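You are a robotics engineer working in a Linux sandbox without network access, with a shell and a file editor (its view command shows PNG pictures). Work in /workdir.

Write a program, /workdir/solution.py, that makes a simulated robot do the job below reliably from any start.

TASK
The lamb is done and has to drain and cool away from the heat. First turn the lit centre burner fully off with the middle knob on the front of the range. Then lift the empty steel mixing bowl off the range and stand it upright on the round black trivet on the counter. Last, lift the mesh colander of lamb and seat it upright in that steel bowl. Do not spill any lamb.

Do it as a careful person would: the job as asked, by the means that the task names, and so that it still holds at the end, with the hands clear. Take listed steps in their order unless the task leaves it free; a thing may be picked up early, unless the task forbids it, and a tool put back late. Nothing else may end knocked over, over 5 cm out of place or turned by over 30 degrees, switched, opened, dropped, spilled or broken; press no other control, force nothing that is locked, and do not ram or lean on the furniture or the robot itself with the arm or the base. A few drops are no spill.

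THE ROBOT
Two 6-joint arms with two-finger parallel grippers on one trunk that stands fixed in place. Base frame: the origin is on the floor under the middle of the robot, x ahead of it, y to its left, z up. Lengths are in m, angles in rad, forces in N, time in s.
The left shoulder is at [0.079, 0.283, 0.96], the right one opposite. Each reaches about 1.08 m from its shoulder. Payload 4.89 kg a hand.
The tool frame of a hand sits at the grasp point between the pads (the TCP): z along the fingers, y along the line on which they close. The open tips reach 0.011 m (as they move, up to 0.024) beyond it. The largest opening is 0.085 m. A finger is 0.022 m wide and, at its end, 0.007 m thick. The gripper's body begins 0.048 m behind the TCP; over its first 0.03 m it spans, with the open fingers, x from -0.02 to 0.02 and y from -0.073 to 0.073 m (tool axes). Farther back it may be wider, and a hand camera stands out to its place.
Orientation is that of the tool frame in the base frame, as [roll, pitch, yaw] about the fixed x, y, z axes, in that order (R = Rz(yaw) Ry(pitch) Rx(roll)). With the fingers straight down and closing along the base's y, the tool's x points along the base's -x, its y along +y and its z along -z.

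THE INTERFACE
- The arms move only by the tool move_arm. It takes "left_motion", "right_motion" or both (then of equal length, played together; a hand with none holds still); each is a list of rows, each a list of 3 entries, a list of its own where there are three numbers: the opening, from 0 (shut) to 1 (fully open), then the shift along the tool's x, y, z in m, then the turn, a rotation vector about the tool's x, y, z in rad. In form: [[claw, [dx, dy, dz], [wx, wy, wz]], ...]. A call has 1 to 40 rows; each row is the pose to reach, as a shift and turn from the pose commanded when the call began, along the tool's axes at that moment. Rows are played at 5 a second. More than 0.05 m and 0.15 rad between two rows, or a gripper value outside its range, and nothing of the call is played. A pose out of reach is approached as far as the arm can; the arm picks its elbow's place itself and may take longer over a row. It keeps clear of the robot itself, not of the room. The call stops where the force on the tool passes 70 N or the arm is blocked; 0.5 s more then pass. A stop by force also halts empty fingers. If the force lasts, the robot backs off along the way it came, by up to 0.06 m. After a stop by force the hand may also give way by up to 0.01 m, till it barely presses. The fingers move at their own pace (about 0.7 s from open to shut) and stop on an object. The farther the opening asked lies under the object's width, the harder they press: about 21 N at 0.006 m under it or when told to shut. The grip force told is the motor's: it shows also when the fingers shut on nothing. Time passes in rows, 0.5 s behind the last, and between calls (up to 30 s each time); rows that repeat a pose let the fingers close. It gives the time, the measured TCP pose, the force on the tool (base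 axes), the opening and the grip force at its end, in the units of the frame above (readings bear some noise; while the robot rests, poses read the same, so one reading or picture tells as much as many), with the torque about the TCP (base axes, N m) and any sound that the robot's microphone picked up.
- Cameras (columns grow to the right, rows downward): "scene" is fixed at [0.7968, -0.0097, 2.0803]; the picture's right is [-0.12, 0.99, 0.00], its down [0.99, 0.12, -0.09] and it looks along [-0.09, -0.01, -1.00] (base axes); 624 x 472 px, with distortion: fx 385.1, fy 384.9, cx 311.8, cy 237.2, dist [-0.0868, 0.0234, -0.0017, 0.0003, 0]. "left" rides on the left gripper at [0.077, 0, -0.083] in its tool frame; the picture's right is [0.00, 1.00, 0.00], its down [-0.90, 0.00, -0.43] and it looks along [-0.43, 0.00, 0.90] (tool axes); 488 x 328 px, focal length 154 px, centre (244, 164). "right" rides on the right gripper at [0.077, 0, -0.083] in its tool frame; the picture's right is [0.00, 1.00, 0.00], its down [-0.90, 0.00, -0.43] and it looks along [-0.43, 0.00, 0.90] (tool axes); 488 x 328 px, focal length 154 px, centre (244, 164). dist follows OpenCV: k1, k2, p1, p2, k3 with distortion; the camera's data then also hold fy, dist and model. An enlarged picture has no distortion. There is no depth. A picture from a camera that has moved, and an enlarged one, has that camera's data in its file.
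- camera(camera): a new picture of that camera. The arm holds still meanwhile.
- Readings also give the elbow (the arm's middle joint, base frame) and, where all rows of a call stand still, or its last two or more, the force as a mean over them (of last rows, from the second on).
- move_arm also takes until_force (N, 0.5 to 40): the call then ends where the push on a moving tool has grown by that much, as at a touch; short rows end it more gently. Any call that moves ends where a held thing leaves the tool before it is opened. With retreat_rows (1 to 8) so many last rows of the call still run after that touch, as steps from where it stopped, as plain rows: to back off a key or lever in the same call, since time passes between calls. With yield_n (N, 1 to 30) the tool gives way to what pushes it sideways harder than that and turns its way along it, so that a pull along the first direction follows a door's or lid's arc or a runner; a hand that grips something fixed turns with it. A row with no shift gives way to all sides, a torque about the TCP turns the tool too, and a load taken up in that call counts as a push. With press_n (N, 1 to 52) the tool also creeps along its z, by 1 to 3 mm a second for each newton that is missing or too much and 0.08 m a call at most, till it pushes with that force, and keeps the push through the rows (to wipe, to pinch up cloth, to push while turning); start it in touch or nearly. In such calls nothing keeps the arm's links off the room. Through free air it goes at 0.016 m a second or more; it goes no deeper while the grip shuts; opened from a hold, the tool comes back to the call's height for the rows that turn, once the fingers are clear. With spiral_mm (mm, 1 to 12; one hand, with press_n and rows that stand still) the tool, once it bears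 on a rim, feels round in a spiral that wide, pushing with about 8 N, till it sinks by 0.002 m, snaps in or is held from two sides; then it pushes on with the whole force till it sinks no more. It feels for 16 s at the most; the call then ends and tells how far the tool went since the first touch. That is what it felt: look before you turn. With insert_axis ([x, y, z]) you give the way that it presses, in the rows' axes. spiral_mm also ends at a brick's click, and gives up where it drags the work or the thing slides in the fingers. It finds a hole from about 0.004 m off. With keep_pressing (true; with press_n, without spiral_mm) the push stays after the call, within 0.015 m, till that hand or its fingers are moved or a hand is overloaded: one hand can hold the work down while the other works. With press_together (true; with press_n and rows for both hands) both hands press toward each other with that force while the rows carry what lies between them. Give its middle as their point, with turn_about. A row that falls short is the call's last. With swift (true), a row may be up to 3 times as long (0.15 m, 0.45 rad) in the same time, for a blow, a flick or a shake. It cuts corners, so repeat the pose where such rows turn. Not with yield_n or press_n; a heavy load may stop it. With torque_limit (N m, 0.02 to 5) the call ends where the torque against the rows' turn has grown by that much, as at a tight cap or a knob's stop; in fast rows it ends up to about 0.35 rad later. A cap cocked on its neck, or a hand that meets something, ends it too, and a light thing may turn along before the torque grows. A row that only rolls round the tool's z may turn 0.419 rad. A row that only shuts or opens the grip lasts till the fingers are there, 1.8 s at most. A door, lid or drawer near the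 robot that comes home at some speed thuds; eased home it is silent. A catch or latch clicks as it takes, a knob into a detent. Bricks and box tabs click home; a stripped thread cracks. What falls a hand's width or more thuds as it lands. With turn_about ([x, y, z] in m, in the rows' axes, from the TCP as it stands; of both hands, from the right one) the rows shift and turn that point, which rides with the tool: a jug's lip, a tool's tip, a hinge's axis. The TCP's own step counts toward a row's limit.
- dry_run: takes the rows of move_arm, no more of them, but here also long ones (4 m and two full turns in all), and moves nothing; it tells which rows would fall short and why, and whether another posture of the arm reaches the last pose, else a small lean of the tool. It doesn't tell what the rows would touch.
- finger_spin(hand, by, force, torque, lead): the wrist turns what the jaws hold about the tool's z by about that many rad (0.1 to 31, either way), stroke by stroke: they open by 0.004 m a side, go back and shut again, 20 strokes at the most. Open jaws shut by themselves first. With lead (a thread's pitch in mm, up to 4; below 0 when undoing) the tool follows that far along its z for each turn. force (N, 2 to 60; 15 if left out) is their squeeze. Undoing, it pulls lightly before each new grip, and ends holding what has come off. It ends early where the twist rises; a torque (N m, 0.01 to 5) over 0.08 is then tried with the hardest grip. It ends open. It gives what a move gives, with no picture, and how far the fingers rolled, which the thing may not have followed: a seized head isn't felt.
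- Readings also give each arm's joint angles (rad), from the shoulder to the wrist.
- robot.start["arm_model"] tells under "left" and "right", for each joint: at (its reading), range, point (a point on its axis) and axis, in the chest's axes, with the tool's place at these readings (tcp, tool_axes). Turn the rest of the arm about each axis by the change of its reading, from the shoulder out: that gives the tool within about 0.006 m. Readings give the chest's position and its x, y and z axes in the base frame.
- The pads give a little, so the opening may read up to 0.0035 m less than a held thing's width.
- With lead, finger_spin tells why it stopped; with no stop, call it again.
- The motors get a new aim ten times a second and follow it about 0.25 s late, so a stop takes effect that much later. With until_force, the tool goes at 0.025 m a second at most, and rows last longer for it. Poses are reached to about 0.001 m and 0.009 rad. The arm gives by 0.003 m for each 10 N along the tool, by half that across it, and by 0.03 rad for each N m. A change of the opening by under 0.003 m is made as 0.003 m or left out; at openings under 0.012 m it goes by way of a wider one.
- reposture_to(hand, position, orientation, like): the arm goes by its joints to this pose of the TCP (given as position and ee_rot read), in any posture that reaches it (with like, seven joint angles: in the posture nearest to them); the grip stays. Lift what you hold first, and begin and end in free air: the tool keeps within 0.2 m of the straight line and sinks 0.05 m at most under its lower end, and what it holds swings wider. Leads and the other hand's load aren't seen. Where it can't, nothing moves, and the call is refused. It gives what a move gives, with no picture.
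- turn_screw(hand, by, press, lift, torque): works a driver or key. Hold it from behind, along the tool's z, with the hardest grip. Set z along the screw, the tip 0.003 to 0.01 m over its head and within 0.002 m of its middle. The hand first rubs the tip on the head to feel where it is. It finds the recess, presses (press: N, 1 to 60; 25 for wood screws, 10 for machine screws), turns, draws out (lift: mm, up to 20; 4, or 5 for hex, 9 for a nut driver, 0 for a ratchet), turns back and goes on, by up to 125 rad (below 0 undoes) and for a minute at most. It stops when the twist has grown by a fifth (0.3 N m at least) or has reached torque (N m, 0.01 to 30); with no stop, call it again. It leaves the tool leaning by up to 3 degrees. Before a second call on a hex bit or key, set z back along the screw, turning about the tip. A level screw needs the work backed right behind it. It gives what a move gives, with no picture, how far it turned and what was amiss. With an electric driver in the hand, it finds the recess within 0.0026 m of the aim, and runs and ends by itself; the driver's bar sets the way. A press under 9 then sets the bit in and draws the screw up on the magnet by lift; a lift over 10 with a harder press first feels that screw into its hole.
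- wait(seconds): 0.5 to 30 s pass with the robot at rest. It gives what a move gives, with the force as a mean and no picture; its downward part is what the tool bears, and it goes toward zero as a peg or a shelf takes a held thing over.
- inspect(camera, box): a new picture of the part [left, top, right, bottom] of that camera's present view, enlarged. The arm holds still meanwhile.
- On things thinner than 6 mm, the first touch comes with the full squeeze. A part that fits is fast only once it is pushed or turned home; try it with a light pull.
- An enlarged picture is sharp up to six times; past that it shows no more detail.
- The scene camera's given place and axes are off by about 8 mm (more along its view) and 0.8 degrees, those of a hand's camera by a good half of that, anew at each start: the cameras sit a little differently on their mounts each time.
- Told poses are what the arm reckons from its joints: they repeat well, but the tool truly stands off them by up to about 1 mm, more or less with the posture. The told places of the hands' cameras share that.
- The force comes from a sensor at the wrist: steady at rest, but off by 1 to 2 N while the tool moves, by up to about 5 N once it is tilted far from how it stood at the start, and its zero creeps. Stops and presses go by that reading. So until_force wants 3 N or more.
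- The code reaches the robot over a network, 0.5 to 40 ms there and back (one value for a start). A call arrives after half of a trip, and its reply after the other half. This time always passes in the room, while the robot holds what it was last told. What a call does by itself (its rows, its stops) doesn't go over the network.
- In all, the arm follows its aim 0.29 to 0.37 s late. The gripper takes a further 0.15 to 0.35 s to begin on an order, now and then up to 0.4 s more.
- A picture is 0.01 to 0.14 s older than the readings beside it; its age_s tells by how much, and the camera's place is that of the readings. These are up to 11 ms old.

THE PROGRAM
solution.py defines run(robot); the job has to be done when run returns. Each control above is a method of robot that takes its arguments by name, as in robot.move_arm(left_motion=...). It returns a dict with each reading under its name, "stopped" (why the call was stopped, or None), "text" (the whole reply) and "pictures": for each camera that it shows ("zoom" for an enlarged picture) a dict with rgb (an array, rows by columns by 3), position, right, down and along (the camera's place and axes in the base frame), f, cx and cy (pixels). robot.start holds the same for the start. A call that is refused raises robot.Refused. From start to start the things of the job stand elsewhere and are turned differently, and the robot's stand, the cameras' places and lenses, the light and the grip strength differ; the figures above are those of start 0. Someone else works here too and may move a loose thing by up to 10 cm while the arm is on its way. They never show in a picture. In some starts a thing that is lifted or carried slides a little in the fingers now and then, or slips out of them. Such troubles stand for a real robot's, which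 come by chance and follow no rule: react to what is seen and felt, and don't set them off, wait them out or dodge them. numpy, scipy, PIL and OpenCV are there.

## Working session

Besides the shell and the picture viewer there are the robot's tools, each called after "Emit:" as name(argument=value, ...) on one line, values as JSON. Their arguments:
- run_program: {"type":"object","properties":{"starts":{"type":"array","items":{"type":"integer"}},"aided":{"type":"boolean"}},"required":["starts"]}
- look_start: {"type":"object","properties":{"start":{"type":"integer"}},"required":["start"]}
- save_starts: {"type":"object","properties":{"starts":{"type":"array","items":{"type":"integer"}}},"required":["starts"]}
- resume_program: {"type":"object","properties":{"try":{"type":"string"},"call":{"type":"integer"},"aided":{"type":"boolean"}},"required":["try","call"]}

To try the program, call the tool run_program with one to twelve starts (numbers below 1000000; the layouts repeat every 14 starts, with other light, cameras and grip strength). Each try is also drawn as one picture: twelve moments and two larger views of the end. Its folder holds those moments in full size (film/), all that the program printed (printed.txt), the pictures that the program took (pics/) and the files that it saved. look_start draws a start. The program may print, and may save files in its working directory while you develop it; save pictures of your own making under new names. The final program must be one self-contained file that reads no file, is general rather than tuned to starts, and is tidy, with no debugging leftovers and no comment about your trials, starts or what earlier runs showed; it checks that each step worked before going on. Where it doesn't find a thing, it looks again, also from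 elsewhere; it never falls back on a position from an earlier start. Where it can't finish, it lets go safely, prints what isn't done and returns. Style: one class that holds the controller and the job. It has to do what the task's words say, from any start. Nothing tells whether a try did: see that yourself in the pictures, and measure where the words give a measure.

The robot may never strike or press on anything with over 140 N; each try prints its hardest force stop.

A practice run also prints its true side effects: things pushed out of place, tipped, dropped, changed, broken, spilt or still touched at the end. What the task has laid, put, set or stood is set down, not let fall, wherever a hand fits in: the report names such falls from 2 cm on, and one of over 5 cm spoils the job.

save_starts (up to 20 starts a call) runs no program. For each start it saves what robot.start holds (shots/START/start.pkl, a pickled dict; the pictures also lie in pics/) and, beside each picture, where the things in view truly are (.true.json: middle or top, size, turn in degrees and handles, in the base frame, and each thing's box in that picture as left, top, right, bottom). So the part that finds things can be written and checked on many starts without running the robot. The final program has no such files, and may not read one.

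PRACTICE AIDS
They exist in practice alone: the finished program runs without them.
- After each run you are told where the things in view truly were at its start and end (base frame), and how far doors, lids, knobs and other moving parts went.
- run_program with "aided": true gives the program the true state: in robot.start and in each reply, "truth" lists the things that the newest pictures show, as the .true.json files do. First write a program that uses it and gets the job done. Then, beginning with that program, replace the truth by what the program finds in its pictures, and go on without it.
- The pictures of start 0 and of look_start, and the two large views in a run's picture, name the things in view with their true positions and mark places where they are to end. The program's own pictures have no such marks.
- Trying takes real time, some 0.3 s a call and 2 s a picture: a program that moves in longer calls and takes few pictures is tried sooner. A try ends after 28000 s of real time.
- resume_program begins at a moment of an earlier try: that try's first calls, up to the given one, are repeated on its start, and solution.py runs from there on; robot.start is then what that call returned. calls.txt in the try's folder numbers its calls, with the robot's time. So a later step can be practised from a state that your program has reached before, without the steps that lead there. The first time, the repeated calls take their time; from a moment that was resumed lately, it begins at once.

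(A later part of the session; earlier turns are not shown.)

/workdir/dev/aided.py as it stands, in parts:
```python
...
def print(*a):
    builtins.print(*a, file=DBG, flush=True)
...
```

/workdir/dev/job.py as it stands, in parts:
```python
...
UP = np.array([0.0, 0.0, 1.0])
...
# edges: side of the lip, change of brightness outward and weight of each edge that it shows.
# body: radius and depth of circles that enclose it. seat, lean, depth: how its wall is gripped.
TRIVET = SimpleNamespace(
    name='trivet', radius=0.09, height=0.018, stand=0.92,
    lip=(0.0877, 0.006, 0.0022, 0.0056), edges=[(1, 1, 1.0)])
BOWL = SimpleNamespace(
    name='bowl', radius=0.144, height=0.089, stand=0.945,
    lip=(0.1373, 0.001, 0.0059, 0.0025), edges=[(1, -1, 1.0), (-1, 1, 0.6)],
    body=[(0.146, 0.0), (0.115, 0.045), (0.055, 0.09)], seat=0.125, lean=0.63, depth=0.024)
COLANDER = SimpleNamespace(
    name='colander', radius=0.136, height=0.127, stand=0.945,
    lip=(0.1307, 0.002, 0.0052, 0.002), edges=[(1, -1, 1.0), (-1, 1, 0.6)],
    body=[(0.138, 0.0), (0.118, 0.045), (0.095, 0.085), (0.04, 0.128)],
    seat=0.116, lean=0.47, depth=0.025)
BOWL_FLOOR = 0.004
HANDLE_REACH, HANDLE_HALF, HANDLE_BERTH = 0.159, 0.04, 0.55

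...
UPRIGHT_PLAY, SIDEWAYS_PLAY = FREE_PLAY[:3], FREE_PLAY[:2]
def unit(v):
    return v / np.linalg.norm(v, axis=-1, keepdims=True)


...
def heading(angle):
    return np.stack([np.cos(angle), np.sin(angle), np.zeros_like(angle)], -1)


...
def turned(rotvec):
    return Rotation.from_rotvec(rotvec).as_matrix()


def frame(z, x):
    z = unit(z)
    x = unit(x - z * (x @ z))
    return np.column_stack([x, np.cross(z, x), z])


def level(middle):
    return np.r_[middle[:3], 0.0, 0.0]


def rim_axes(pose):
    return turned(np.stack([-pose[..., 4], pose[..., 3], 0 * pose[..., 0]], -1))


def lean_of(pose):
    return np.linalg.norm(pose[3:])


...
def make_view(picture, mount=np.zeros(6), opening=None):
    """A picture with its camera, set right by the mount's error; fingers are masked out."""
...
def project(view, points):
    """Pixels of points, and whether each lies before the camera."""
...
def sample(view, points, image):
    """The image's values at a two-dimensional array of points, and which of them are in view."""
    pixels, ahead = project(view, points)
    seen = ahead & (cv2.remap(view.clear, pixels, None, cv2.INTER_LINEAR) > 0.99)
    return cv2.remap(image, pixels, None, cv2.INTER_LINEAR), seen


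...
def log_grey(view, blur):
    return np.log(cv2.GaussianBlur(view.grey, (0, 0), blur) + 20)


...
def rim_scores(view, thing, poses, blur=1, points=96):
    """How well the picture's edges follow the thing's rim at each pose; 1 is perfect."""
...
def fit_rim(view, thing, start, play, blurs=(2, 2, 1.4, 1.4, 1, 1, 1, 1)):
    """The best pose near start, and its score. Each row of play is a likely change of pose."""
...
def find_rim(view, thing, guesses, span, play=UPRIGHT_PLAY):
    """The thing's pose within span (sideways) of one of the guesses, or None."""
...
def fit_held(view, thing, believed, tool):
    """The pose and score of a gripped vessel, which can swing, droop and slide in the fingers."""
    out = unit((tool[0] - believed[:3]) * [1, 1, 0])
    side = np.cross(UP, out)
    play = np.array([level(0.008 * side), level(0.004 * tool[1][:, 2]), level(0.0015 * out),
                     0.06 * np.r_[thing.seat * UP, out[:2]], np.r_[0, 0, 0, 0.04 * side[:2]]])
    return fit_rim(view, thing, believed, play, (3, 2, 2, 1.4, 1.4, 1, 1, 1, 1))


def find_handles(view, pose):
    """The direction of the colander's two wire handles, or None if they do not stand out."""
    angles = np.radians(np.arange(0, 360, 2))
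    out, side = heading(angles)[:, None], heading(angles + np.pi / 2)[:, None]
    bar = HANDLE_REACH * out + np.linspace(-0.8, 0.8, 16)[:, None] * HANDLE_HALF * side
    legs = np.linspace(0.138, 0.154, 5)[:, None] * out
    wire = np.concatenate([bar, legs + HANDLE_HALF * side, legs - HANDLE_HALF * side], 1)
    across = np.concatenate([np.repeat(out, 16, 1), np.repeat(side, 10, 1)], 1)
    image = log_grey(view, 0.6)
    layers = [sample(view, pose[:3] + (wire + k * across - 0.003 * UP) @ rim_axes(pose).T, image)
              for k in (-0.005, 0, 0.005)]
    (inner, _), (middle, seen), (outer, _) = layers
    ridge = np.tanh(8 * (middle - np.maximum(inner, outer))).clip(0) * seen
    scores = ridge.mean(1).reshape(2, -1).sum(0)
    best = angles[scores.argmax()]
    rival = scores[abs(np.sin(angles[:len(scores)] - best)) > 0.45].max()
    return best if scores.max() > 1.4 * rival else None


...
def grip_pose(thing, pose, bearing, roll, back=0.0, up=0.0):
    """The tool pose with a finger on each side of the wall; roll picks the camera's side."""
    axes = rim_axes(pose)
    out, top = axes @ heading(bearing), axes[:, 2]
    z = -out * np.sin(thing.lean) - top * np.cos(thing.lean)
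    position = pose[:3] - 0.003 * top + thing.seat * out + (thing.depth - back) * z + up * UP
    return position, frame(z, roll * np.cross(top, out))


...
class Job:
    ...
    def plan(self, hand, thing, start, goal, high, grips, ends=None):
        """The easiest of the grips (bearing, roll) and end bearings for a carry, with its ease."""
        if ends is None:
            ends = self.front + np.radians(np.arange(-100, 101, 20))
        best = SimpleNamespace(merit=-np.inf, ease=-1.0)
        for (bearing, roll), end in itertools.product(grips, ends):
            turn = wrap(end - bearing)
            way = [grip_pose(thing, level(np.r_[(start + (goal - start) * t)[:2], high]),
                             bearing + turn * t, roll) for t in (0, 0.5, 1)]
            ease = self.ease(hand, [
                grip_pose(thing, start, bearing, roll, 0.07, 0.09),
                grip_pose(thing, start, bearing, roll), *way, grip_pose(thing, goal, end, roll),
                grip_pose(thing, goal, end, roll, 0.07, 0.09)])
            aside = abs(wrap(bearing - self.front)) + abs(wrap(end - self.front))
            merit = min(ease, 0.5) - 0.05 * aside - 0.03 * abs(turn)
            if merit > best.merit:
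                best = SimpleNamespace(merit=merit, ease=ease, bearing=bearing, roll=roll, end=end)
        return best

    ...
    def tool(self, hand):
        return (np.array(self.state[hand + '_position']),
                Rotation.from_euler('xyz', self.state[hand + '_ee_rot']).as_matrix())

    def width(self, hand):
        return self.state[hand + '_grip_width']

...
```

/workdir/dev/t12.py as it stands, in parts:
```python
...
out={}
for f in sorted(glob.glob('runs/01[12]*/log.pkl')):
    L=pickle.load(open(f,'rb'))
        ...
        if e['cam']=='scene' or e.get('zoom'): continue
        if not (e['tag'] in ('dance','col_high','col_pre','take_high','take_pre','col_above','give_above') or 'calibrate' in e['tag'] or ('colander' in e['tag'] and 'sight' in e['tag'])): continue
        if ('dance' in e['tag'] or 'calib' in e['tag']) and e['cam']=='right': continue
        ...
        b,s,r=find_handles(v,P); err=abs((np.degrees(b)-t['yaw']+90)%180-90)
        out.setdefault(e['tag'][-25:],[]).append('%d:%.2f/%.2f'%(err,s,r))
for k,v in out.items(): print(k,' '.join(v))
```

Emit:
run_program(starts=[0,1,2,3,5,12], aided=true)

```text
start 0: the program ran to its end; ended at 11 s after 5 calls; force stops 0; side effects: none; picture: runs/013_start0/film.png
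truly, at the start (base frame, m): centre burner knob middle [0.715, 0.2, 0.832], turned to 90.0 degrees (shut 0.0, open 165.0); steel mixing bowl middle [0.891, -0.021, 0.99], turned -90.0 degrees; trivet middle [0.739, -0.41, 0.929], turned -165.0 degrees; mesh colander middle [0.881, 0.429, 1.009], turned -90.0 degrees; bowl top [0.891, -0.021, 0.949], turned -90.0 degrees; front left burner knob middle [0.715, 0.355, 0.832], turned to 0.0 degrees (shut 0.0, open 165.0); wooden spatula middle [0.81, 0.144, 0.949], turned 84.0 degrees; back left burner knob middle [0.715, 0.44, 0.832], turned to 0.0 degrees (shut 0.0, open 165.0); oven light knob middle [0.715, 0.525, 0.832], turned to 0.0 degrees (shut 0.0, open 90.0)
truly, at the end (base frame, m): centre burner knob middle [0.715, 0.2, 0.832], turned to 90.0 degrees (shut 0.0, open 165.0); steel mixing bowl middle [0.891, -0.021, 0.99], turned -90.0 degrees; trivet middle [0.739, -0.41, 0.929], turned -165.0 degrees; mesh colander middle [0.881, 0.429, 1.009], turned -90.0 degrees; bowl top [0.891, -0.021, 0.949], turned -90.0 degrees
truly, parts that move: centre burner knob turns from 0 (shut) to 165 (open) degrees: 90 at the start, 90 to 90 on the way, 90 at the end; front left burner knob turns from 0 (shut) to 165 (open) degrees: 0 at the start, 0 to 0 on the way, 0 at the end; back left burner knob turns from 0 (shut) to 165 (open) degrees: 0 at the start, 0 to 0 on the way, 0 at the end; oven light knob turns from 0 (shut) to 90 (open) degrees: 0 at the start, 0 to 0 on the way, 0 at the end

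start 1: the program ran to its end; ended at 11 s after 5 calls; force stops 0; side effects: none; picture: runs/013_start1/film.png
truly, at the start (base frame, m): centre burner knob middle [0.765, 0.2, 0.832], turned to 90.0 degrees (shut 0.0, open 165.0); steel mixing bowl middle [0.941, -0.021, 0.99], turned -90.0 degrees; trivet middle [0.819, -0.437, 0.929], turned 76.0 degrees; mesh colander middle [0.931, 0.429, 1.009], turned -90.0 degrees; bowl top [0.941, -0.021, 0.949], turned -90.0 degrees; wooden spatula middle [0.86, 0.144, 0.949], turned 84.0 degrees
truly, at the end (base frame, m): centre burner knob middle [0.765, 0.2, 0.832], turned to 90.0 degrees (shut 0.0, open 165.0); steel mixing bowl middle [0.941, -0.021, 0.99], turned -90.0 degrees; trivet middle [0.819, -0.437, 0.929], turned 76.0 degrees; mesh colander middle [0.931, 0.429, 1.009], turned -90.0 degrees; bowl top [0.941, -0.021, 0.949], turned -90.0 degrees
truly, parts that move: centre burner knob turns from 0 (shut) to 165 (open) degrees: 90 at the start, 90 to 90 on the way, 90 at the end

start 2: the program ran to its end; ended at 12 s after 5 calls; force stops 0; side effects: none; picture: runs/013_start2/film.png
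truly, at the start (base frame, m): centre burner knob middle [0.715, 0.2, 0.832], turned to 90.0 degrees (shut 0.0, open 165.0); steel mixing bowl middle [0.891, -0.021, 0.99], turned -90.0 degrees; trivet middle [0.754, -0.382, 0.929], turned 37.0 degrees; mesh colander middle [0.881, 0.429, 1.009], turned -90.0 degrees; bowl top [0.891, -0.021, 0.949], turned -90.0 degrees; wooden spatula middle [0.81, 0.144, 0.949], turned 84.0 degrees; front left burner knob middle [0.715, 0.355, 0.832], turned to 0.0 degrees (shut 0.0, open 165.0)
truly, at the end (base frame, m): centre burner knob middle [0.715, 0.2, 0.832], turned to 90.0 degrees (shut 0.0, open 165.0); steel mixing bowl middle [0.891, -0.021, 0.99], turned -90.0 degrees; trivet middle [0.754, -0.382, 0.929], turned 37.0 degrees; mesh colander middle [0.881, 0.429, 1.009], turned -90.0 degrees; bowl top [0.891, -0.021, 0.949], turned -90.0 degrees
truly, parts that move: centre burner knob turns from 0 (shut) to 165 (open) degrees: 90 at the start, 90 to 90 on the way, 90 at the end; front left burner knob turns from 0 (shut) to 165 (open) degrees: 0 at the start, 0 to 0 on the way, 0 at the end

start 3: the program ran to its end; ended at 11 s after 5 calls; force stops 0; side effects: none; picture: runs/013_start3/film.png
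truly, at the start (base frame, m): centre burner knob middle [0.765, 0.2, 0.832], turned to 90.0 degrees (shut 0.0, open 165.0); steel mixing bowl middle [0.941, -0.021, 0.99], turned -90.0 degrees; trivet middle [0.781, -0.436, 0.929], turned 150.0 degrees; mesh colander middle [0.931, 0.429, 1.009], turned -90.0 degrees; bowl top [0.941, -0.021, 0.949], turned -90.0 degrees
truly, at the end (base frame, m): centre burner knob middle [0.765, 0.2, 0.832], turned to 90.0 degrees (shut 0.0, open 165.0); steel mixing bowl middle [0.941, -0.021, 0.99], turned -90.0 degrees; trivet middle [0.781, -0.436, 0.929], turned 150.0 degrees; mesh colander middle [0.931, 0.429, 1.009], turned -90.0 degrees; bowl top [0.941, -0.021, 0.949], turned -90.0 degrees
truly, parts that move: centre burner knob turns from 0 (shut) to 165 (open) degrees: 90 at the start, 90 to 90 on the way, 90 at the end

start 5: the program ran to its end; ended at 11 s after 5 calls; force stops 0; side effects: none; picture: runs/013_start5/film.png
truly, at the start (base frame, m): centre burner knob middle [0.716, 0.25, 0.832], turned to 90.0 degrees (shut 0.0, open 165.0); steel mixing bowl middle [0.891, 0.028, 0.99], turned -90.0 degrees; trivet middle [0.73, -0.298, 0.929], turned -180.0 degrees; mesh colander middle [0.881, 0.479, 1.009], turned -90.0 degrees; bowl top [0.891, 0.028, 0.949], turned -90.0 degrees
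truly, at the end (base frame, m): centre burner knob middle [0.716, 0.25, 0.832], turned to 90.0 degrees (shut 0.0, open 165.0); steel mixing bowl middle [0.891, 0.028, 0.99], turned -90.0 degrees; trivet middle [0.73, -0.298, 0.929], turned -180.0 degrees; mesh colander middle [0.881, 0.479, 1.009], turned -90.0 degrees; bowl top [0.891, 0.028, 0.949], turned -90.0 degrees
truly, parts that move: centre burner knob turns from 0 (shut) to 165 (open) degrees: 90 at the start, 90 to 90 on the way, 90 at the end

start 12: the program ran to its end; ended at 12 s after 5 calls; force stops 0; side effects: none; picture: runs/013_start12/film.png
truly, at the start (base frame, m): centre burner knob middle [0.647, -0.294, 0.832], turned to 90.0 degrees (shut 0.0, open 165.0); steel mixing bowl middle [0.615, -0.574, 0.99], turned -135.0 degrees; trivet middle [0.221, -0.789, 0.929], turned 135.0 degrees; mesh colander middle [0.926, -0.249, 1.009], turned -135.0 degrees; bowl top [0.615, -0.574, 0.949], turned -135.0 degrees; large burner cap middle [0.624, -0.594, 0.908], turned -135.0 degrees; wooden spatula middle [0.675, -0.4, 0.949], turned 39.0 degrees; oven dial middle [0.418, -0.524, 0.832], turned to 0.0 degrees (shut 0.0, open 260.0); back right burner knob middle [0.478, -0.463, 0.832], turned to 0.0 degrees (shut 0.0, open 165.0); burner grate middle [0.706, -0.682, 0.916], turned -135.0 degrees; front right burner knob middle [0.538, -0.403, 0.832], turned to 0.0 degrees (shut 0.0, open 165.0); hollowed pepper middle [0.46, -0.905, 0.964], turned -135.0 degrees
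truly, at the end (base frame, m): centre burner knob middle [0.647, -0.294, 0.832], turned to 90.0 degrees (shut 0.0, open 165.0); steel mixing bowl middle [0.615, -0.574, 0.99], turned -135.0 degrees; trivet middle [0.221, -0.789, 0.929], turned 135.0 degrees; mesh colander middle [0.926, -0.249, 1.009], turned -135.0 degrees; bowl top [0.615, -0.574, 0.949], turned -135.0 degrees; wooden spatula middle [0.675, -0.4, 0.949], turned 39.0 degrees; oven dial middle [0.418, -0.524, 0.832], turned to 0.0 degrees (shut 0.0, open 260.0); large burner cap middle [0.624, -0.594, 0.908], turned -135.0 degrees; back right burner knob middle [0.478, -0.463, 0.832], turned to 0.0 degrees (shut 0.0, open 165.0)
truly, parts that move: centre burner knob turns from 0 (shut) to 165 (open) degrees: 90 at the start, 90 to 90 on the way, 90 at the end; oven dial turns from 0 (shut) to 260 (open) degrees: 0 at the start, 0 to 0 on the way, 0 at the end; back right burner knob turns from 0 (shut) to 165 (open) degrees: 0 at the start, 0 to 0 on the way, 0 at the end; front right burner knob turns from 0 (shut) to 165 (open) degrees: 0 at the start, 0 to 0 on the way, 0 at the end
```

```bash
cd /workdir; cat > dev/t13.py <<'EOF'
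import pickle,glob,sys
from PIL import Image
exec(open('dev/job.py').read())
ims=[]
for f in sorted(glob.glob('runs/013*/log.pkl')):
    L=pickle.load(open(f,'rb'))['log']; e=L[-1]; print(e['pic']['rgb'].shape,e['pic']['f'])
    ims.append(cv2.resize(e['pic']['rgb'],(624,416)))
Image.fromarray(np.vstack([np.hstack(ims[:3]),np.hstack(ims[3:])])).save('dev/v.png')
EOF
python dev/t13.py
```

```text
(471, 624, 3) 1012.9
(471, 624, 3) 839.1
(471, 624, 3) 1267.3
(471, 624, 3) 1136.1
(471, 624, 3) 899.9
(471, 624, 3) 795.2
```

View /workdir/dev/v.png

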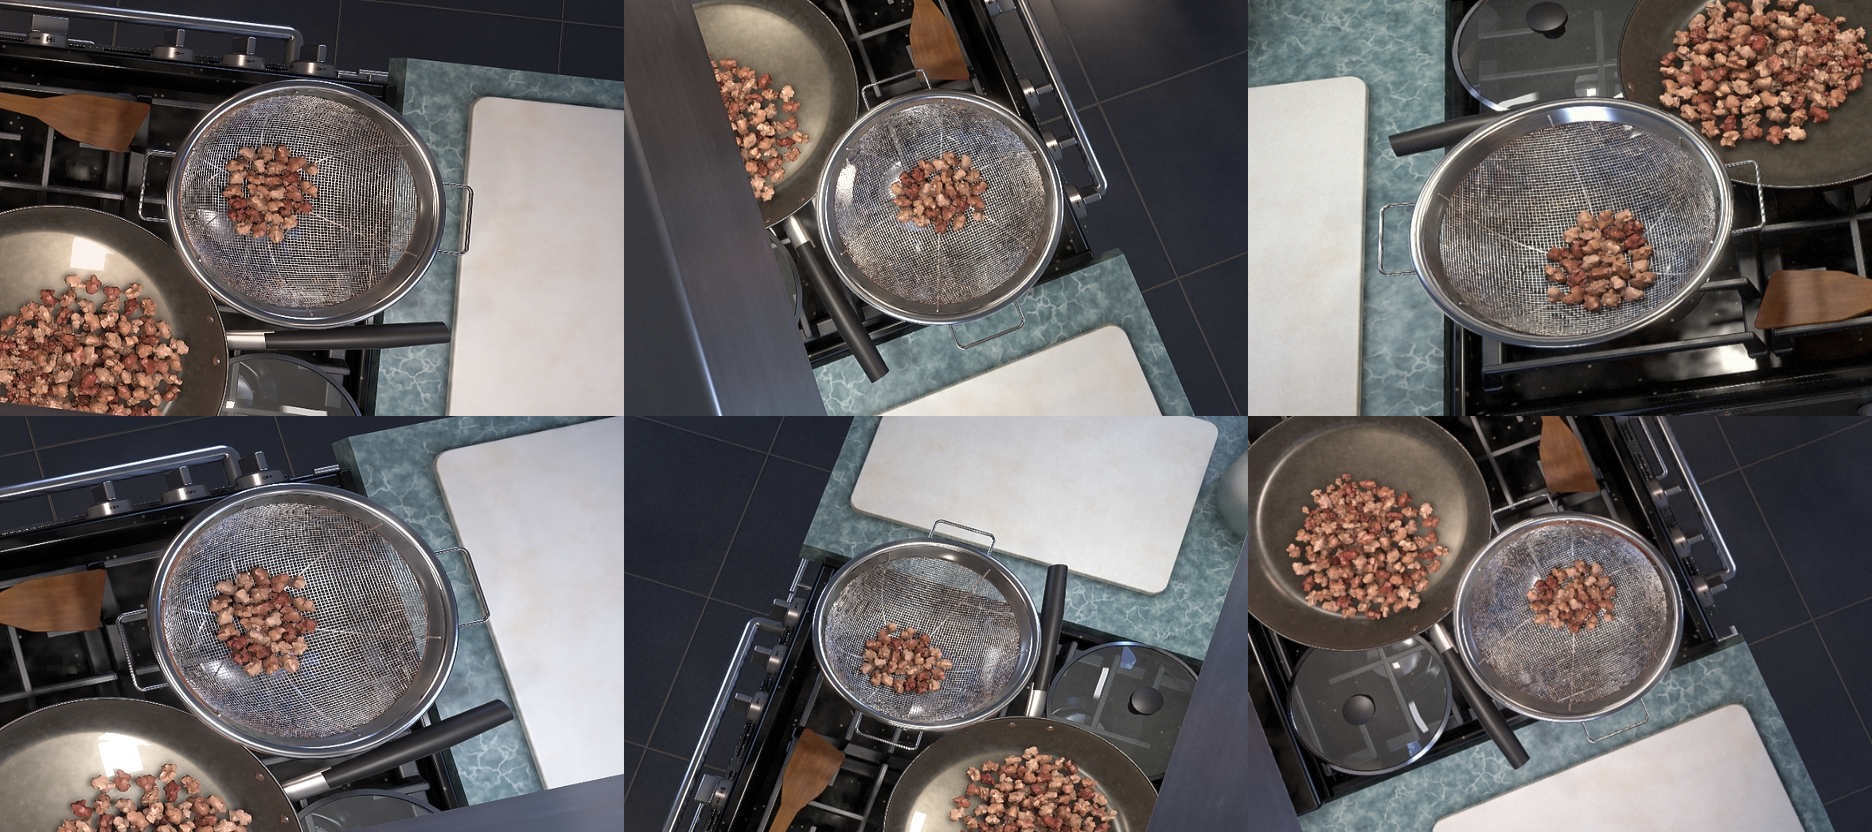

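```bash
cd /workdir; cat > dev/t13.py <<'EOF'
import pickle,glob,sys
from PIL import Image
exec(open('dev/job.py').read())
np.set_printoptions(precision=4,suppress=True,linewidth=170)
ims=[]
for f in sorted(glob.glob('runs/013*/log.pkl')):
    L=pickle.load(open(f,'rb'))['log']; e=L[-1]; t=e['truth']['mesh colander']
    v=make_view(e['pic']); P=level(np.array(t['centre'])+UP*0.0635)
    pose=find_rim(v,COLANDER,[P],0.06,2*UPRIGHT_PLAY); print(pose-P,rim_scores(v,COLANDER,pose[None]))
    a=np.radians(t['yaw']); x,y=np.meshgrid(np.arange(-0.18,0.18,0.0005),np.arange(-0.06,0.06,0.0005))
    pts=pose[:3]+x[...,None]*heading(a)+y[...,None]*heading(a+np.pi/2)-0.003*UP
    im=sample(v,pts,v.rgb)[0].astype(np.uint8).copy()
    for s in (1,-1):
        for xx,yy in ((HANDLE_REACH,0),(0.147,HANDLE_HALF),(0.147,-HANDLE_HALF)): cv2.circle(im,(int((s*xx+0.18)*2000),int((yy+0.06)*2000)),2,(255,0,0),-1)
    ims.append(im)
Image.fromarray(np.vstack([np.hstack(ims[i:i+2]) for i in (0,2,4)])).save('dev/v.png')
EOF
python dev/t13.py
```

```text
[-0.0009  0.0066  0.0008  0.      0.    ] [0.7753]
[ 0.013  -0.0085 -0.005   0.      0.    ] [0.7855]
[ 0.0017 -0.0016 -0.0084  0.      0.    ] [0.7699]
[ 0.0148 -0.0067  0.0092  0.      0.    ] [0.7691]
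[ 0.0071  0.0011 -0.0048  0.      0.    ] [0.7228]
[ 0.0073 -0.0047 -0.015   0.      0.    ] [0.788]
```

View /workdir/dev/v.png

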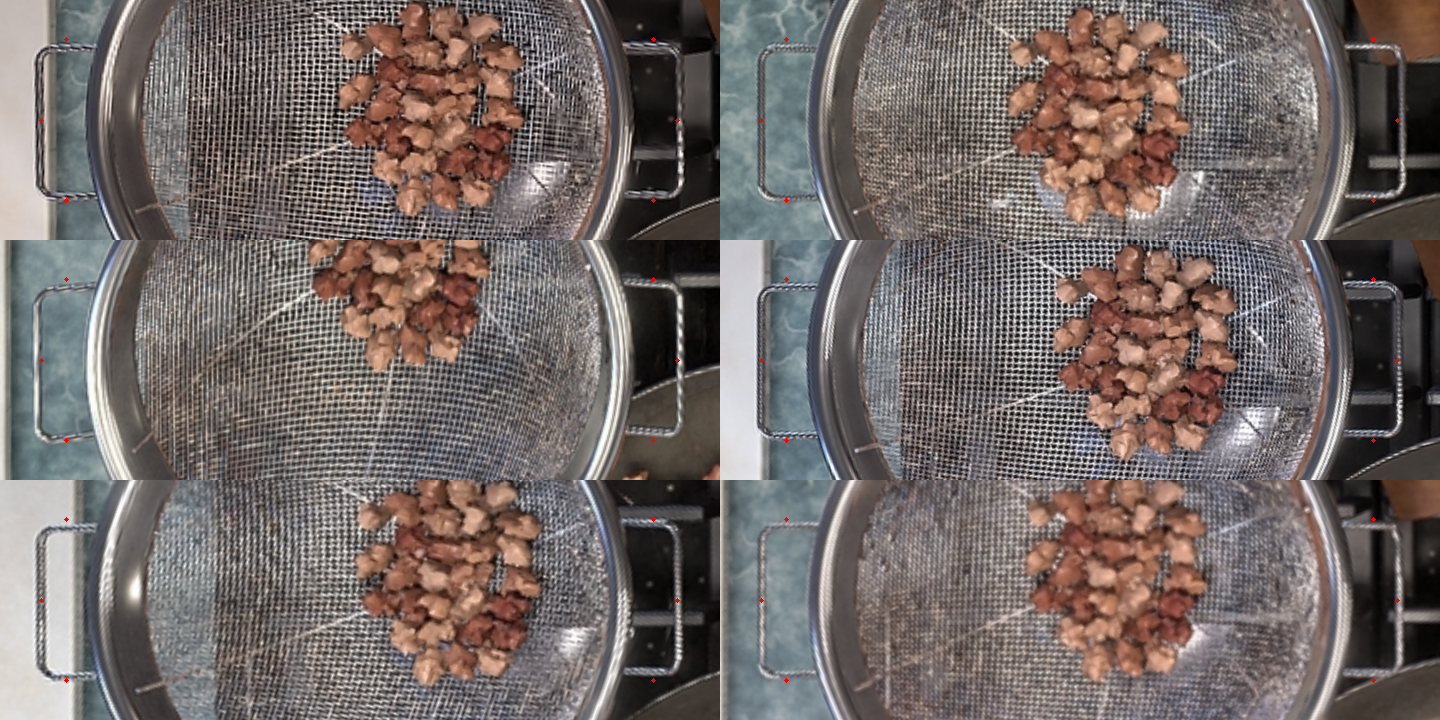

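```bash
cd /workdir; cat > dev/t14.py <<'EOF'
import pickle,glob,time,sys
exec(open('dev/job.py').read())
HANDLE_REACH,HANDLE_HALF=0.160,0.037
def fh(view,pose,mode):
    angles = np.radians(np.arange(0, 360, 1))
    out, side = heading(angles)[:, None], heading(angles + np.pi / 2)[:, None]
    bar = HANDLE_REACH * out + np.linspace(-0.8, 0.8, 16)[:, None] * HANDLE_HALF * side
    legs = np.linspace(0.138, 0.154, 8)[:, None] * out
    wire = np.concatenate([bar, legs + HANDLE_HALF * side, legs - HANDLE_HALF * side], 1)
    across = np.concatenate([np.repeat(out, 16, 1), np.repeat(side, 16, 1)], 1)
    px=np.linalg.norm(pose[:3]-view.eye)/view.focal[0]
    S=lambda image,k: sample(view, pose[:3] + (wire + k * across - 0.003 * UP) @ rim_axes(pose).T, image)
    if mode==0:
        image=log_grey(view,0.6); (a,_),(m,seen),(b,_)=[S(image,k) for k in (-0.005,0,0.005)]
        ridge=np.tanh(8*(m-np.maximum(a,b))).clip(0)*seen
    elif mode==1:
        image=log_grey(view,0.6); (a,_),(m,seen),(b,_)=[S(image,k) for k in (-0.005,0,0.005)]
        ridge=np.tanh(8*np.maximum(m-np.maximum(a,b),np.minimum(a,b)-m)).clip(0)*seen
    elif mode==2:
        image=cv2.GaussianBlur(abs(log_grey(view,0.5)-log_grey(view,2)),(0,0),1); (a,_),(m,seen),(b,_)=[S(image,k) for k in (-0.006,0,0.006)]
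        ridge=np.tanh(20*(m-np.maximum(a,b)))*seen
    elif mode==3:
        image=log_grey(view,0.6); P=np.array([S(image,k)[0] for k in (-0.0065,-0.005,-0.0015,0,0.0015,0.005,0.0065)]); seen=S(image,0)[1]
        dev=np.minimum(abs(P[2:5]-P[1]),abs(P[2:5]-P[5])).mean(0)-abs(P[0]-P[1])-abs(P[5]-P[6])
        ridge=np.tanh(8*dev).clip(0)*seen
    scores = ridge.mean(1).reshape(2, -1).sum(0)
    best = angles[scores.argmax()]
    rival = scores[abs(np.sin(angles[:len(scores)] - best)) > 0.3].max()
    return best,scores.max(),rival
V=[]
for f in sorted(glob.glob('runs/01[123]*/log.pkl')):
    L=pickle.load(open(f,'rb'))
    if isinstance(L,dict): M=L['mount']; L=L['log']
    else:
        try: M=pickle.load(open(f.replace('log','mount'),'rb'))
        except: continue
    for e in L:
        t=e['truth'].get('mesh colander')
        if not t or t['tilt']>3: continue
        P=level(np.array(t['centre'])+UP*0.0635)
        if e['cam']=='scene':
            if '013' in f and (e is L[-1] or e is L[-2]):
                v=make_view(e['pic']); V.append(('scenezoom' if e['zoom'] else 'scene',v,find_rim(v,COLANDER,[P],0.06,2*UPRIGHT_PLAY),t))
            continue
        if e.get('zoom') or not (e['tag'] in ('col_high','col_pre','take_high','take_pre','col_above','give_above') or ('colander' in e['tag'] and 'sight' in e['tag'])): continue
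        v=make_view(e['pic'],M[e['cam']],e['state'][e['cam']+'_grip_width']); V.append((e['tag'][-20:],v,fit_rim(v,COLANDER,P,UPRIGHT_PLAY)[0],t))
for mode in range(4):
    out={}
    for tag,v,P,t in V:
        b,s,r=fh(v,P,mode); err=abs((np.degrees(b)-t['yaw']+90)%180-90)
        out.setdefault(tag,[]).append('%d:%.2f/%.2f'%(err,s,r))
    print('mode',mode)
    for k,v in out.items(): print('  ',k,' '.join(v))
EOF
python dev/t14.py
```

```text
mode 0
   col_high 0:1.26/0.48 0:1.22/0.43 0:1.18/0.53 0:1.12/0.47
   col_pre 2:0.86/0.43 0:0.80/0.35 1:0.75/0.39 1:0.55/0.34
   take_high 0:1.18/0.59 0:1.13/0.55 0:1.29/0.60 0:1.26/0.48
   take_pre 0:1.11/0.42 8:0.44/0.33 0:0.80/0.52 0:0.87/0.49
   give_above 0:1.18/0.46 0:1.15/0.34 0:1.28/0.35 0:1.34/0.41
   col_above 0:1.01/0.37 0:1.02/0.49 0:0.92/0.45 0:0.80/0.50
   hand_over>pick>sight 1:0.52/0.48 40:0.39/0.32 0:1.46/0.56 0:1.31/0.36
   scene 0:1.12/0.53 1:1.06/0.41 0:1.46/0.36 0:0.97/0.48 1:0.42/0.33 1:1.01/0.27
   scenezoom 0:1.09/0.51 0:1.05/0.50 0:1.04/0.55 0:0.87/0.43 1:1.08/0.50 0:1.16/0.46
mode 1
   col_high 0:1.27/0.70 0:1.22/0.67 0:1.18/0.83 0:1.12/0.74
   col_pre 1:0.95/0.59 1:0.88/0.56 1:0.81/0.56 1:0.74/0.57
   take_high 0:1.18/0.69 0:1.17/0.89 0:1.29/0.79 0:1.26/0.80
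   take_pre 0:1.11/0.64 30:0.61/0.58 0:0.80/0.80 0:0.87/0.67
   give_above 0:1.18/0.62 0:1.15/0.55 1:1.33/0.58 0:1.34/0.59
   col_above 0:1.22/0.52 0:1.06/0.58 0:1.04/0.74 0:1.00/0.77
   hand_over>pick>sight 0:0.76/0.75 58:0.54/0.53 0:1.49/0.88 0:1.32/0.64
   scene 0:1.12/0.78 1:1.26/0.49 1:1.48/0.56 0:1.02/0.60 88:0.47/0.46 1:1.03/0.43
   scenezoom 0:1.47/0.74 0:1.75/0.68 0:1.56/0.86 0:1.10/0.70 1:1.89/0.84 0:1.43/0.67
mode 2
   col_high 8:0.09/-0.03 0:0.18/-0.00 2:0.27/-0.02 1:0.81/0.03
   col_pre 1:0.45/0.10 1:0.32/0.16 18:0.07/0.07 2:0.21/0.19
   take_high 1:0.30/-0.13 1:0.33/0.11 1:0.34/-0.06 0:0.45/-0.06
   take_pre 1:0.26/0.02 2:0.26/0.09 81:0.31/0.08 81:0.08/0.07
   give_above 1:0.10/0.00 44:0.05/-0.04 0:0.49/0.04 1:0.23/0.09
   col_above 0:0.64/0.05 0:0.77/0.09 0:0.88/0.06 1:0.93/0.24
   hand_over>pick>sight 0:0.86/-0.12 15:0.11/0.02 12:0.10/-0.03 1:0.19/0.06
   scene 88:-0.12/-0.30 0:0.07/-0.27 1:0.14/-0.10 39:-0.32/-0.32 1:-0.25/-0.31 5:-0.09/-0.20
   scenezoom 0:1.78/-0.00 0:1.43/-0.02 0:1.83/-0.07 1:1.61/-0.03 0:1.66/-0.03 0:1.09/-0.03
mode 3
   col_high 0:1.06/0.47 0:0.64/0.45 0:0.67/0.48 0:0.73/0.44
   col_pre 2:0.58/0.42 8:0.47/0.35 11:0.41/0.40 1:0.44/0.43
   take_high 0:0.84/0.42 0:1.08/0.51 0:0.96/0.59 0:1.05/0.48
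   take_pre 0:0.78/0.46 8:0.49/0.36 0:0.59/0.40 1:0.69/0.43
   give_above 0:1.05/0.52 0:1.22/0.50 0:0.92/0.56 1:1.04/0.53
   col_above 0:0.82/0.48 0:0.75/0.36 0:0.74/0.37 1:0.74/0.43
   hand_over>pick>sight 0:0.60/0.42 61:0.44/0.36 0:0.97/0.52 1:0.80/0.37
   scene 0:0.66/0.49 1:0.96/0.52 1:0.88/0.55 78:0.71/0.51 1:0.66/0.52 81:0.54/0.46
   scenezoom 0:1.35/0.57 0:1.56/0.51 1:1.36/0.62 1:0.96/0.52 0:1.79/0.57 0:0.93/0.49
```

```bash
cd /workdir; python - <<'EOF'
s=open('dev/job.py').read()
def rep(a,b):
    global s
    assert s.count(a)==1,(s.count(a),a)
    s=s.replace(a,b)
rep("""# body: radius and depth of circles that enclose it. seat, lean, depth: how its wall is gripped.
""","""# body: radius and depth of circles that enclose it.
# pinch: radius and depth of the lip's middle between the pads; lean: the fingers' slant there.
""")
rep("""body=[(0.146, 0.0), (0.115, 0.045), (0.055, 0.09)], seat=0.125, lean=0.63, depth=0.024)""",
    """body=[(0.146, 0.0), (0.115, 0.045), (0.055, 0.09)], pinch=(0.132, 0.007), lean=0.63)""")
rep("""    seat=0.116, lean=0.47, depth=0.025)
BOWL_FLOOR = 0.004
HANDLE_REACH, HANDLE_HALF, HANDLE_BERTH = 0.159, 0.04, 0.55""","""    pinch=(0.125, 0.0065), lean=0.47)
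BOWL_FLOOR, GRIP_DEPTH = 0.004, 0.0245
HANDLE_REACH, HANDLE_HALF, HANDLE_BERTH = 0.16, 0.037, 0.55""")
rep("""    position = pose[:3] - 0.003 * top + thing.seat * out + (thing.depth - back) * z + up * UP
    return position, frame(z, roll * np.cross(top, out))""","""    lip = pose[:3] + thing.pinch[0] * out - thing.pinch[1] * top
    return lip + (GRIP_DEPTH - back) * z + up * UP, frame(z, roll * np.cross(top, out))""")
rep("0.06 * np.r_[thing.seat * UP, out[:2]]","0.06 * np.r_[thing.pinch[0] * UP, out[:2]]")
rep("""    angles = np.radians(np.arange(0, 360, 2))
    out, side = heading(angles)""","""    angles = np.radians(np.arange(360))
    out, side = heading(angles)""")
rep("np.linspace(0.138, 0.154, 5)","np.linspace(0.138, 0.154, 8)")
rep("np.repeat(side, 10, 1)","np.repeat(side, 16, 1)")
rep("""> 0.45].max()
    return best if scores.max() > 1.4 * rival else None""","""> 0.3].max()
    return best if scores.max() > max(0.7, 1.6 * rival) else None""")
rep("- 0.05 * aside - 0.03 * abs(turn)","- 0.03 * aside - 0.06 * abs(turn)")
open('dev/job.py','w').write(s)
EOF
cat > dev/t15.py <<'EOF'
import pickle,glob,time,sys
exec(open('dev/job.py').read())
np.set_printoptions(precision=1,suppress=True,linewidth=170)
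NAME={'bowl':'steel mixing bowl','colander':'mesh colander'}
V=[]
for f in sorted(glob.glob('runs/01[12]*/log.pkl')):
    L=pickle.load(open(f,'rb'))
    if isinstance(L,dict): M=L['mount']; L=L['log']
    else:
        try: M=pickle.load(open(f.replace('log','mount'),'rb'))
        except: continue
    for e in L:
        tag=e['tag']
        if e['cam']=='scene' or e.get('zoom') or not (any(k in tag for k in ('shut','lift','hover','watch'))): continue
        th=BOWL if 'bowl' in tag else COLANDER; t=e['truth'][NAME[th.name]]; h=e['cam']
        if t['tilt']>1: continue
        tool=np.array(e['state'][h+'_position']),Rotation.from_euler('xyz',e['state'][h+'_ee_rot']).as_matrix()
        V.append((f[5:-8],tag,th,make_view(e['pic'],M[h],e['state'][h+'_grip_width']),level(np.array(t['centre'])+UP*th.height/2),tool))
print(len(V))
def fh(view,thing,believed,tool,rad,blurs,k=1):
    out = unit((tool[0] - believed[:3]) * [1, 1, 0]); side = np.cross(UP, out)
    play = np.array([level(0.008 * side), level(0.004 * tool[1][:, 2]), level(rad * out), 0.06 * np.r_[thing.pinch[0] * UP, out[:2]], np.r_[0, 0, 0, 0.04 * side[:2]]])
    return fit_rim(view, thing, believed, k*play, blurs)
rng=np.random.default_rng(0)
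for rad in (0.0015,0.003,0.005):
  for th in (BOWL,COLANDER):
    for pert in (0,0.004):
        E=[];S=[]
        for run,tag,thing,v,P,tool in V:
            if thing is not th: continue
            out=unit((tool[0]-P[:3])*[1,1,0]); B=np.c_[out,np.cross(UP,out),UP]
            p,s=fh(v,th,P+level(pert*out*rng.choice([-1,1])),tool,rad,(3,2,2,1.4,1.4,1,1,1,1)); E.append(np.r_[(p-P)[:3]@B*1e3,np.degrees(lean_of(p))]);S.append(s)
        E=np.array(E); print(rad,th.name,pert,len(E),'mean',E.mean(0),'sd',E.std(0),'max',abs(E).max(0),'score %.2f min %.2f'%(np.mean(S),min(S)))
EOF
python dev/t15.py
```

```text
57
0.0015 bowl 0 25 mean [-1.3  0.5 -0.1  1. ] sd [1.7 1.3 0.9 0.4] max [3.8 2.6 1.8 1.9] score 0.70 min 0.47
0.0015 bowl 0.004 25 mean [-2.6  2.2 -0.2  0.9] sd [4.2 3.7 1.2 0.4] max [9.2 7.6 2.4 1.9] score 0.67 min 0.44
0.0015 colander 0 32 mean [-1.3  0.5  0.5  0.9] sd [1.5 2.1 1.6 0.4] max [4.3 4.6 3.2 2. ] score 0.69 min 0.51
0.0015 colander 0.004 32 mean [-1.3  0.2  0.4  0.9] sd [3.9 2.7 1.9 0.4] max [7.  5.3 3.8 1.8] score 0.66 min 0.50
0.003 bowl 0 25 mean [-1.4  0.6 -0.2  1. ] sd [1.8 1.4 0.9 0.4] max [4.5 4.2 1.8 2. ] score 0.70 min 0.48
0.003 bowl 0.004 25 mean [-2.4  1.6 -0.2  0.9] sd [3.1 2.5 1.  0.4] max [9.3 8.4 2.3 1.7] score 0.68 min 0.43
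0.003 colander 0 32 mean [-2.3  0.9  0.2  0.9] sd [1.7 2.2 1.5 0.4] max [5.1 4.8 2.9 1.6] score 0.69 min 0.52
0.003 colander 0.004 32 mean [-2.8  0.7  0.1  1. ] sd [2.6 2.6 1.7 0.5] max [6.8 4.9 3.2 2.1] score 0.67 min 0.50
0.005 bowl 0 25 mean [-1.7  0.9 -0.1  0.9] sd [2.2 1.9 0.9 0.4] max [5.6 7.2 1.8 1.6] score 0.69 min 0.48
0.005 bowl 0.004 25 mean [-2.6  1.6 -0.2  0.9] sd [2.9 2.5 1.  0.4] max [10.7  8.5  2.1  1.8] score 0.68 min 0.48
0.005 colander 0 32 mean [-3.2  1.3 -0.   1. ] sd [2.2 2.2 1.3 0.4] max [7.7 4.6 2.5 1.5] score 0.68 min 0.53
0.005 colander 0.004 32 mean [-3.6  1.5 -0.   1. ] sd [3.  2.7 1.4 0.5] max [11.3  6.7  3.2  2. ] score 0.67 min 0.42
```

```bash
cd /workdir; cat > dev/t16.py <<'EOF'
import pickle,glob,time,sys
exec(open('dev/job.py').read())
from PIL import Image
np.set_printoptions(precision=1,suppress=True,linewidth=170)
D=pickle.load(open('runs/012_start0/log.pkl','rb')); L=D['log']
ims=[]
for k,B in ((44,[0.8797,0.1261,1.1742]),(45,[0.8778,0.2775,1.1704]),(40,[0.8813,-0.0212,1.1724])):
    e=L[k]; h=e['cam']; t=e['truth']['mesh colander']; print(t)
    tool=np.array(e['state'][h+'_position']),Rotation.from_euler('xyz',e['state'][h+'_ee_rot']).as_matrix()
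    v=make_view(e['pic'],D['mount'][h],e['state'][h+'_grip_width']); P=level(np.array(B)+[0.01,0,-0.003]); thing=COLANDER
    out = unit((tool[0] - P[:3]) * [1, 1, 0]); side = np.cross(UP, out)
    # hypotheses: swing about tool y and droop about side, through the TCP
    t0=time.time(); H=[]
    for a in np.arange(-0.7,0.71,0.07):
        for b in np.arange(-0.7,0.3,0.05):
          for c in (0,0.01,0.02):
            R=turned(a*tool[1][:,1])@turned(b*side); top=R@rim_axes(P)[:,2]
            H.append(np.r_[tool[0]+R@(P[:3]-tool[0])+c*tool[1][:,2],top[:2]/np.sinc(np.arccos(top[2])/np.pi)])
    H=np.array(H); s=rim_scores(v,thing,H,3,48); fits=[fit_held(v,thing,H[i],tool) for i in np.argsort(-s)[:5]]
    p,sc=max(fits,key=lambda f:f[1]); print(time.time()-t0,sc,np.degrees(lean_of(p)),(p[:3]-rim_axes(p)[:,2]*0.0635-t['centre'])*1e3)
    im=e['pic']['rgb'].copy(); px,ah=project(v,p[:3]+0.136*heading(np.linspace(0,6.28,100))@rim_axes(p).T)
    for q in px[ah]: cv2.circle(im,tuple(q.astype(int)),1,(255,0,0),-1)
    ims.append(im)
Image.fromarray(np.hstack(ims)).save('dev/v.png')
EOF
python dev/t16.py
```

```text
{'name': 'mesh colander', 'centre': [0.83, 0.085, 1.017], 'size': [0.325, 0.272, 0.127], 'yaw': -121.0, 'tilt': 33, 'foot_top_z': [0.872, 1.162], 'handles': [[0.942, 0.209, 1.049], [0.781, -0.063, 1.086]]}
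0.31749653816223145 0.48150596 41.807373910983216 [-44.8  -2.1  49.7]
{'name': 'mesh colander', 'centre': [0.801, 0.19, 1.028], 'size': [0.325, 0.272, 0.127], 'yaw': -130.0, 'tilt': 35, 'foot_top_z': [0.86, 1.196], 'handles': [[0.932, 0.299, 1.028], [0.737, 0.068, 1.128]]}
0.31333279609680176 0.3874411 16.914100095162453 [ 90.3 114.6  45.1]
{'name': 'mesh colander', 'centre': [0.895, -0.023, 1.105], 'size': [0.325, 0.272, 0.127], 'yaw': -118.0, 'tilt': 1, 'foot_top_z': [1.038, 1.173], 'handles': [[0.97, 0.118, 1.163], [0.821, -0.163, 1.169]]}
0.3126657009124756 0.6169606 0.9255153846002685 [-1.9 -1.7  0.8]
```

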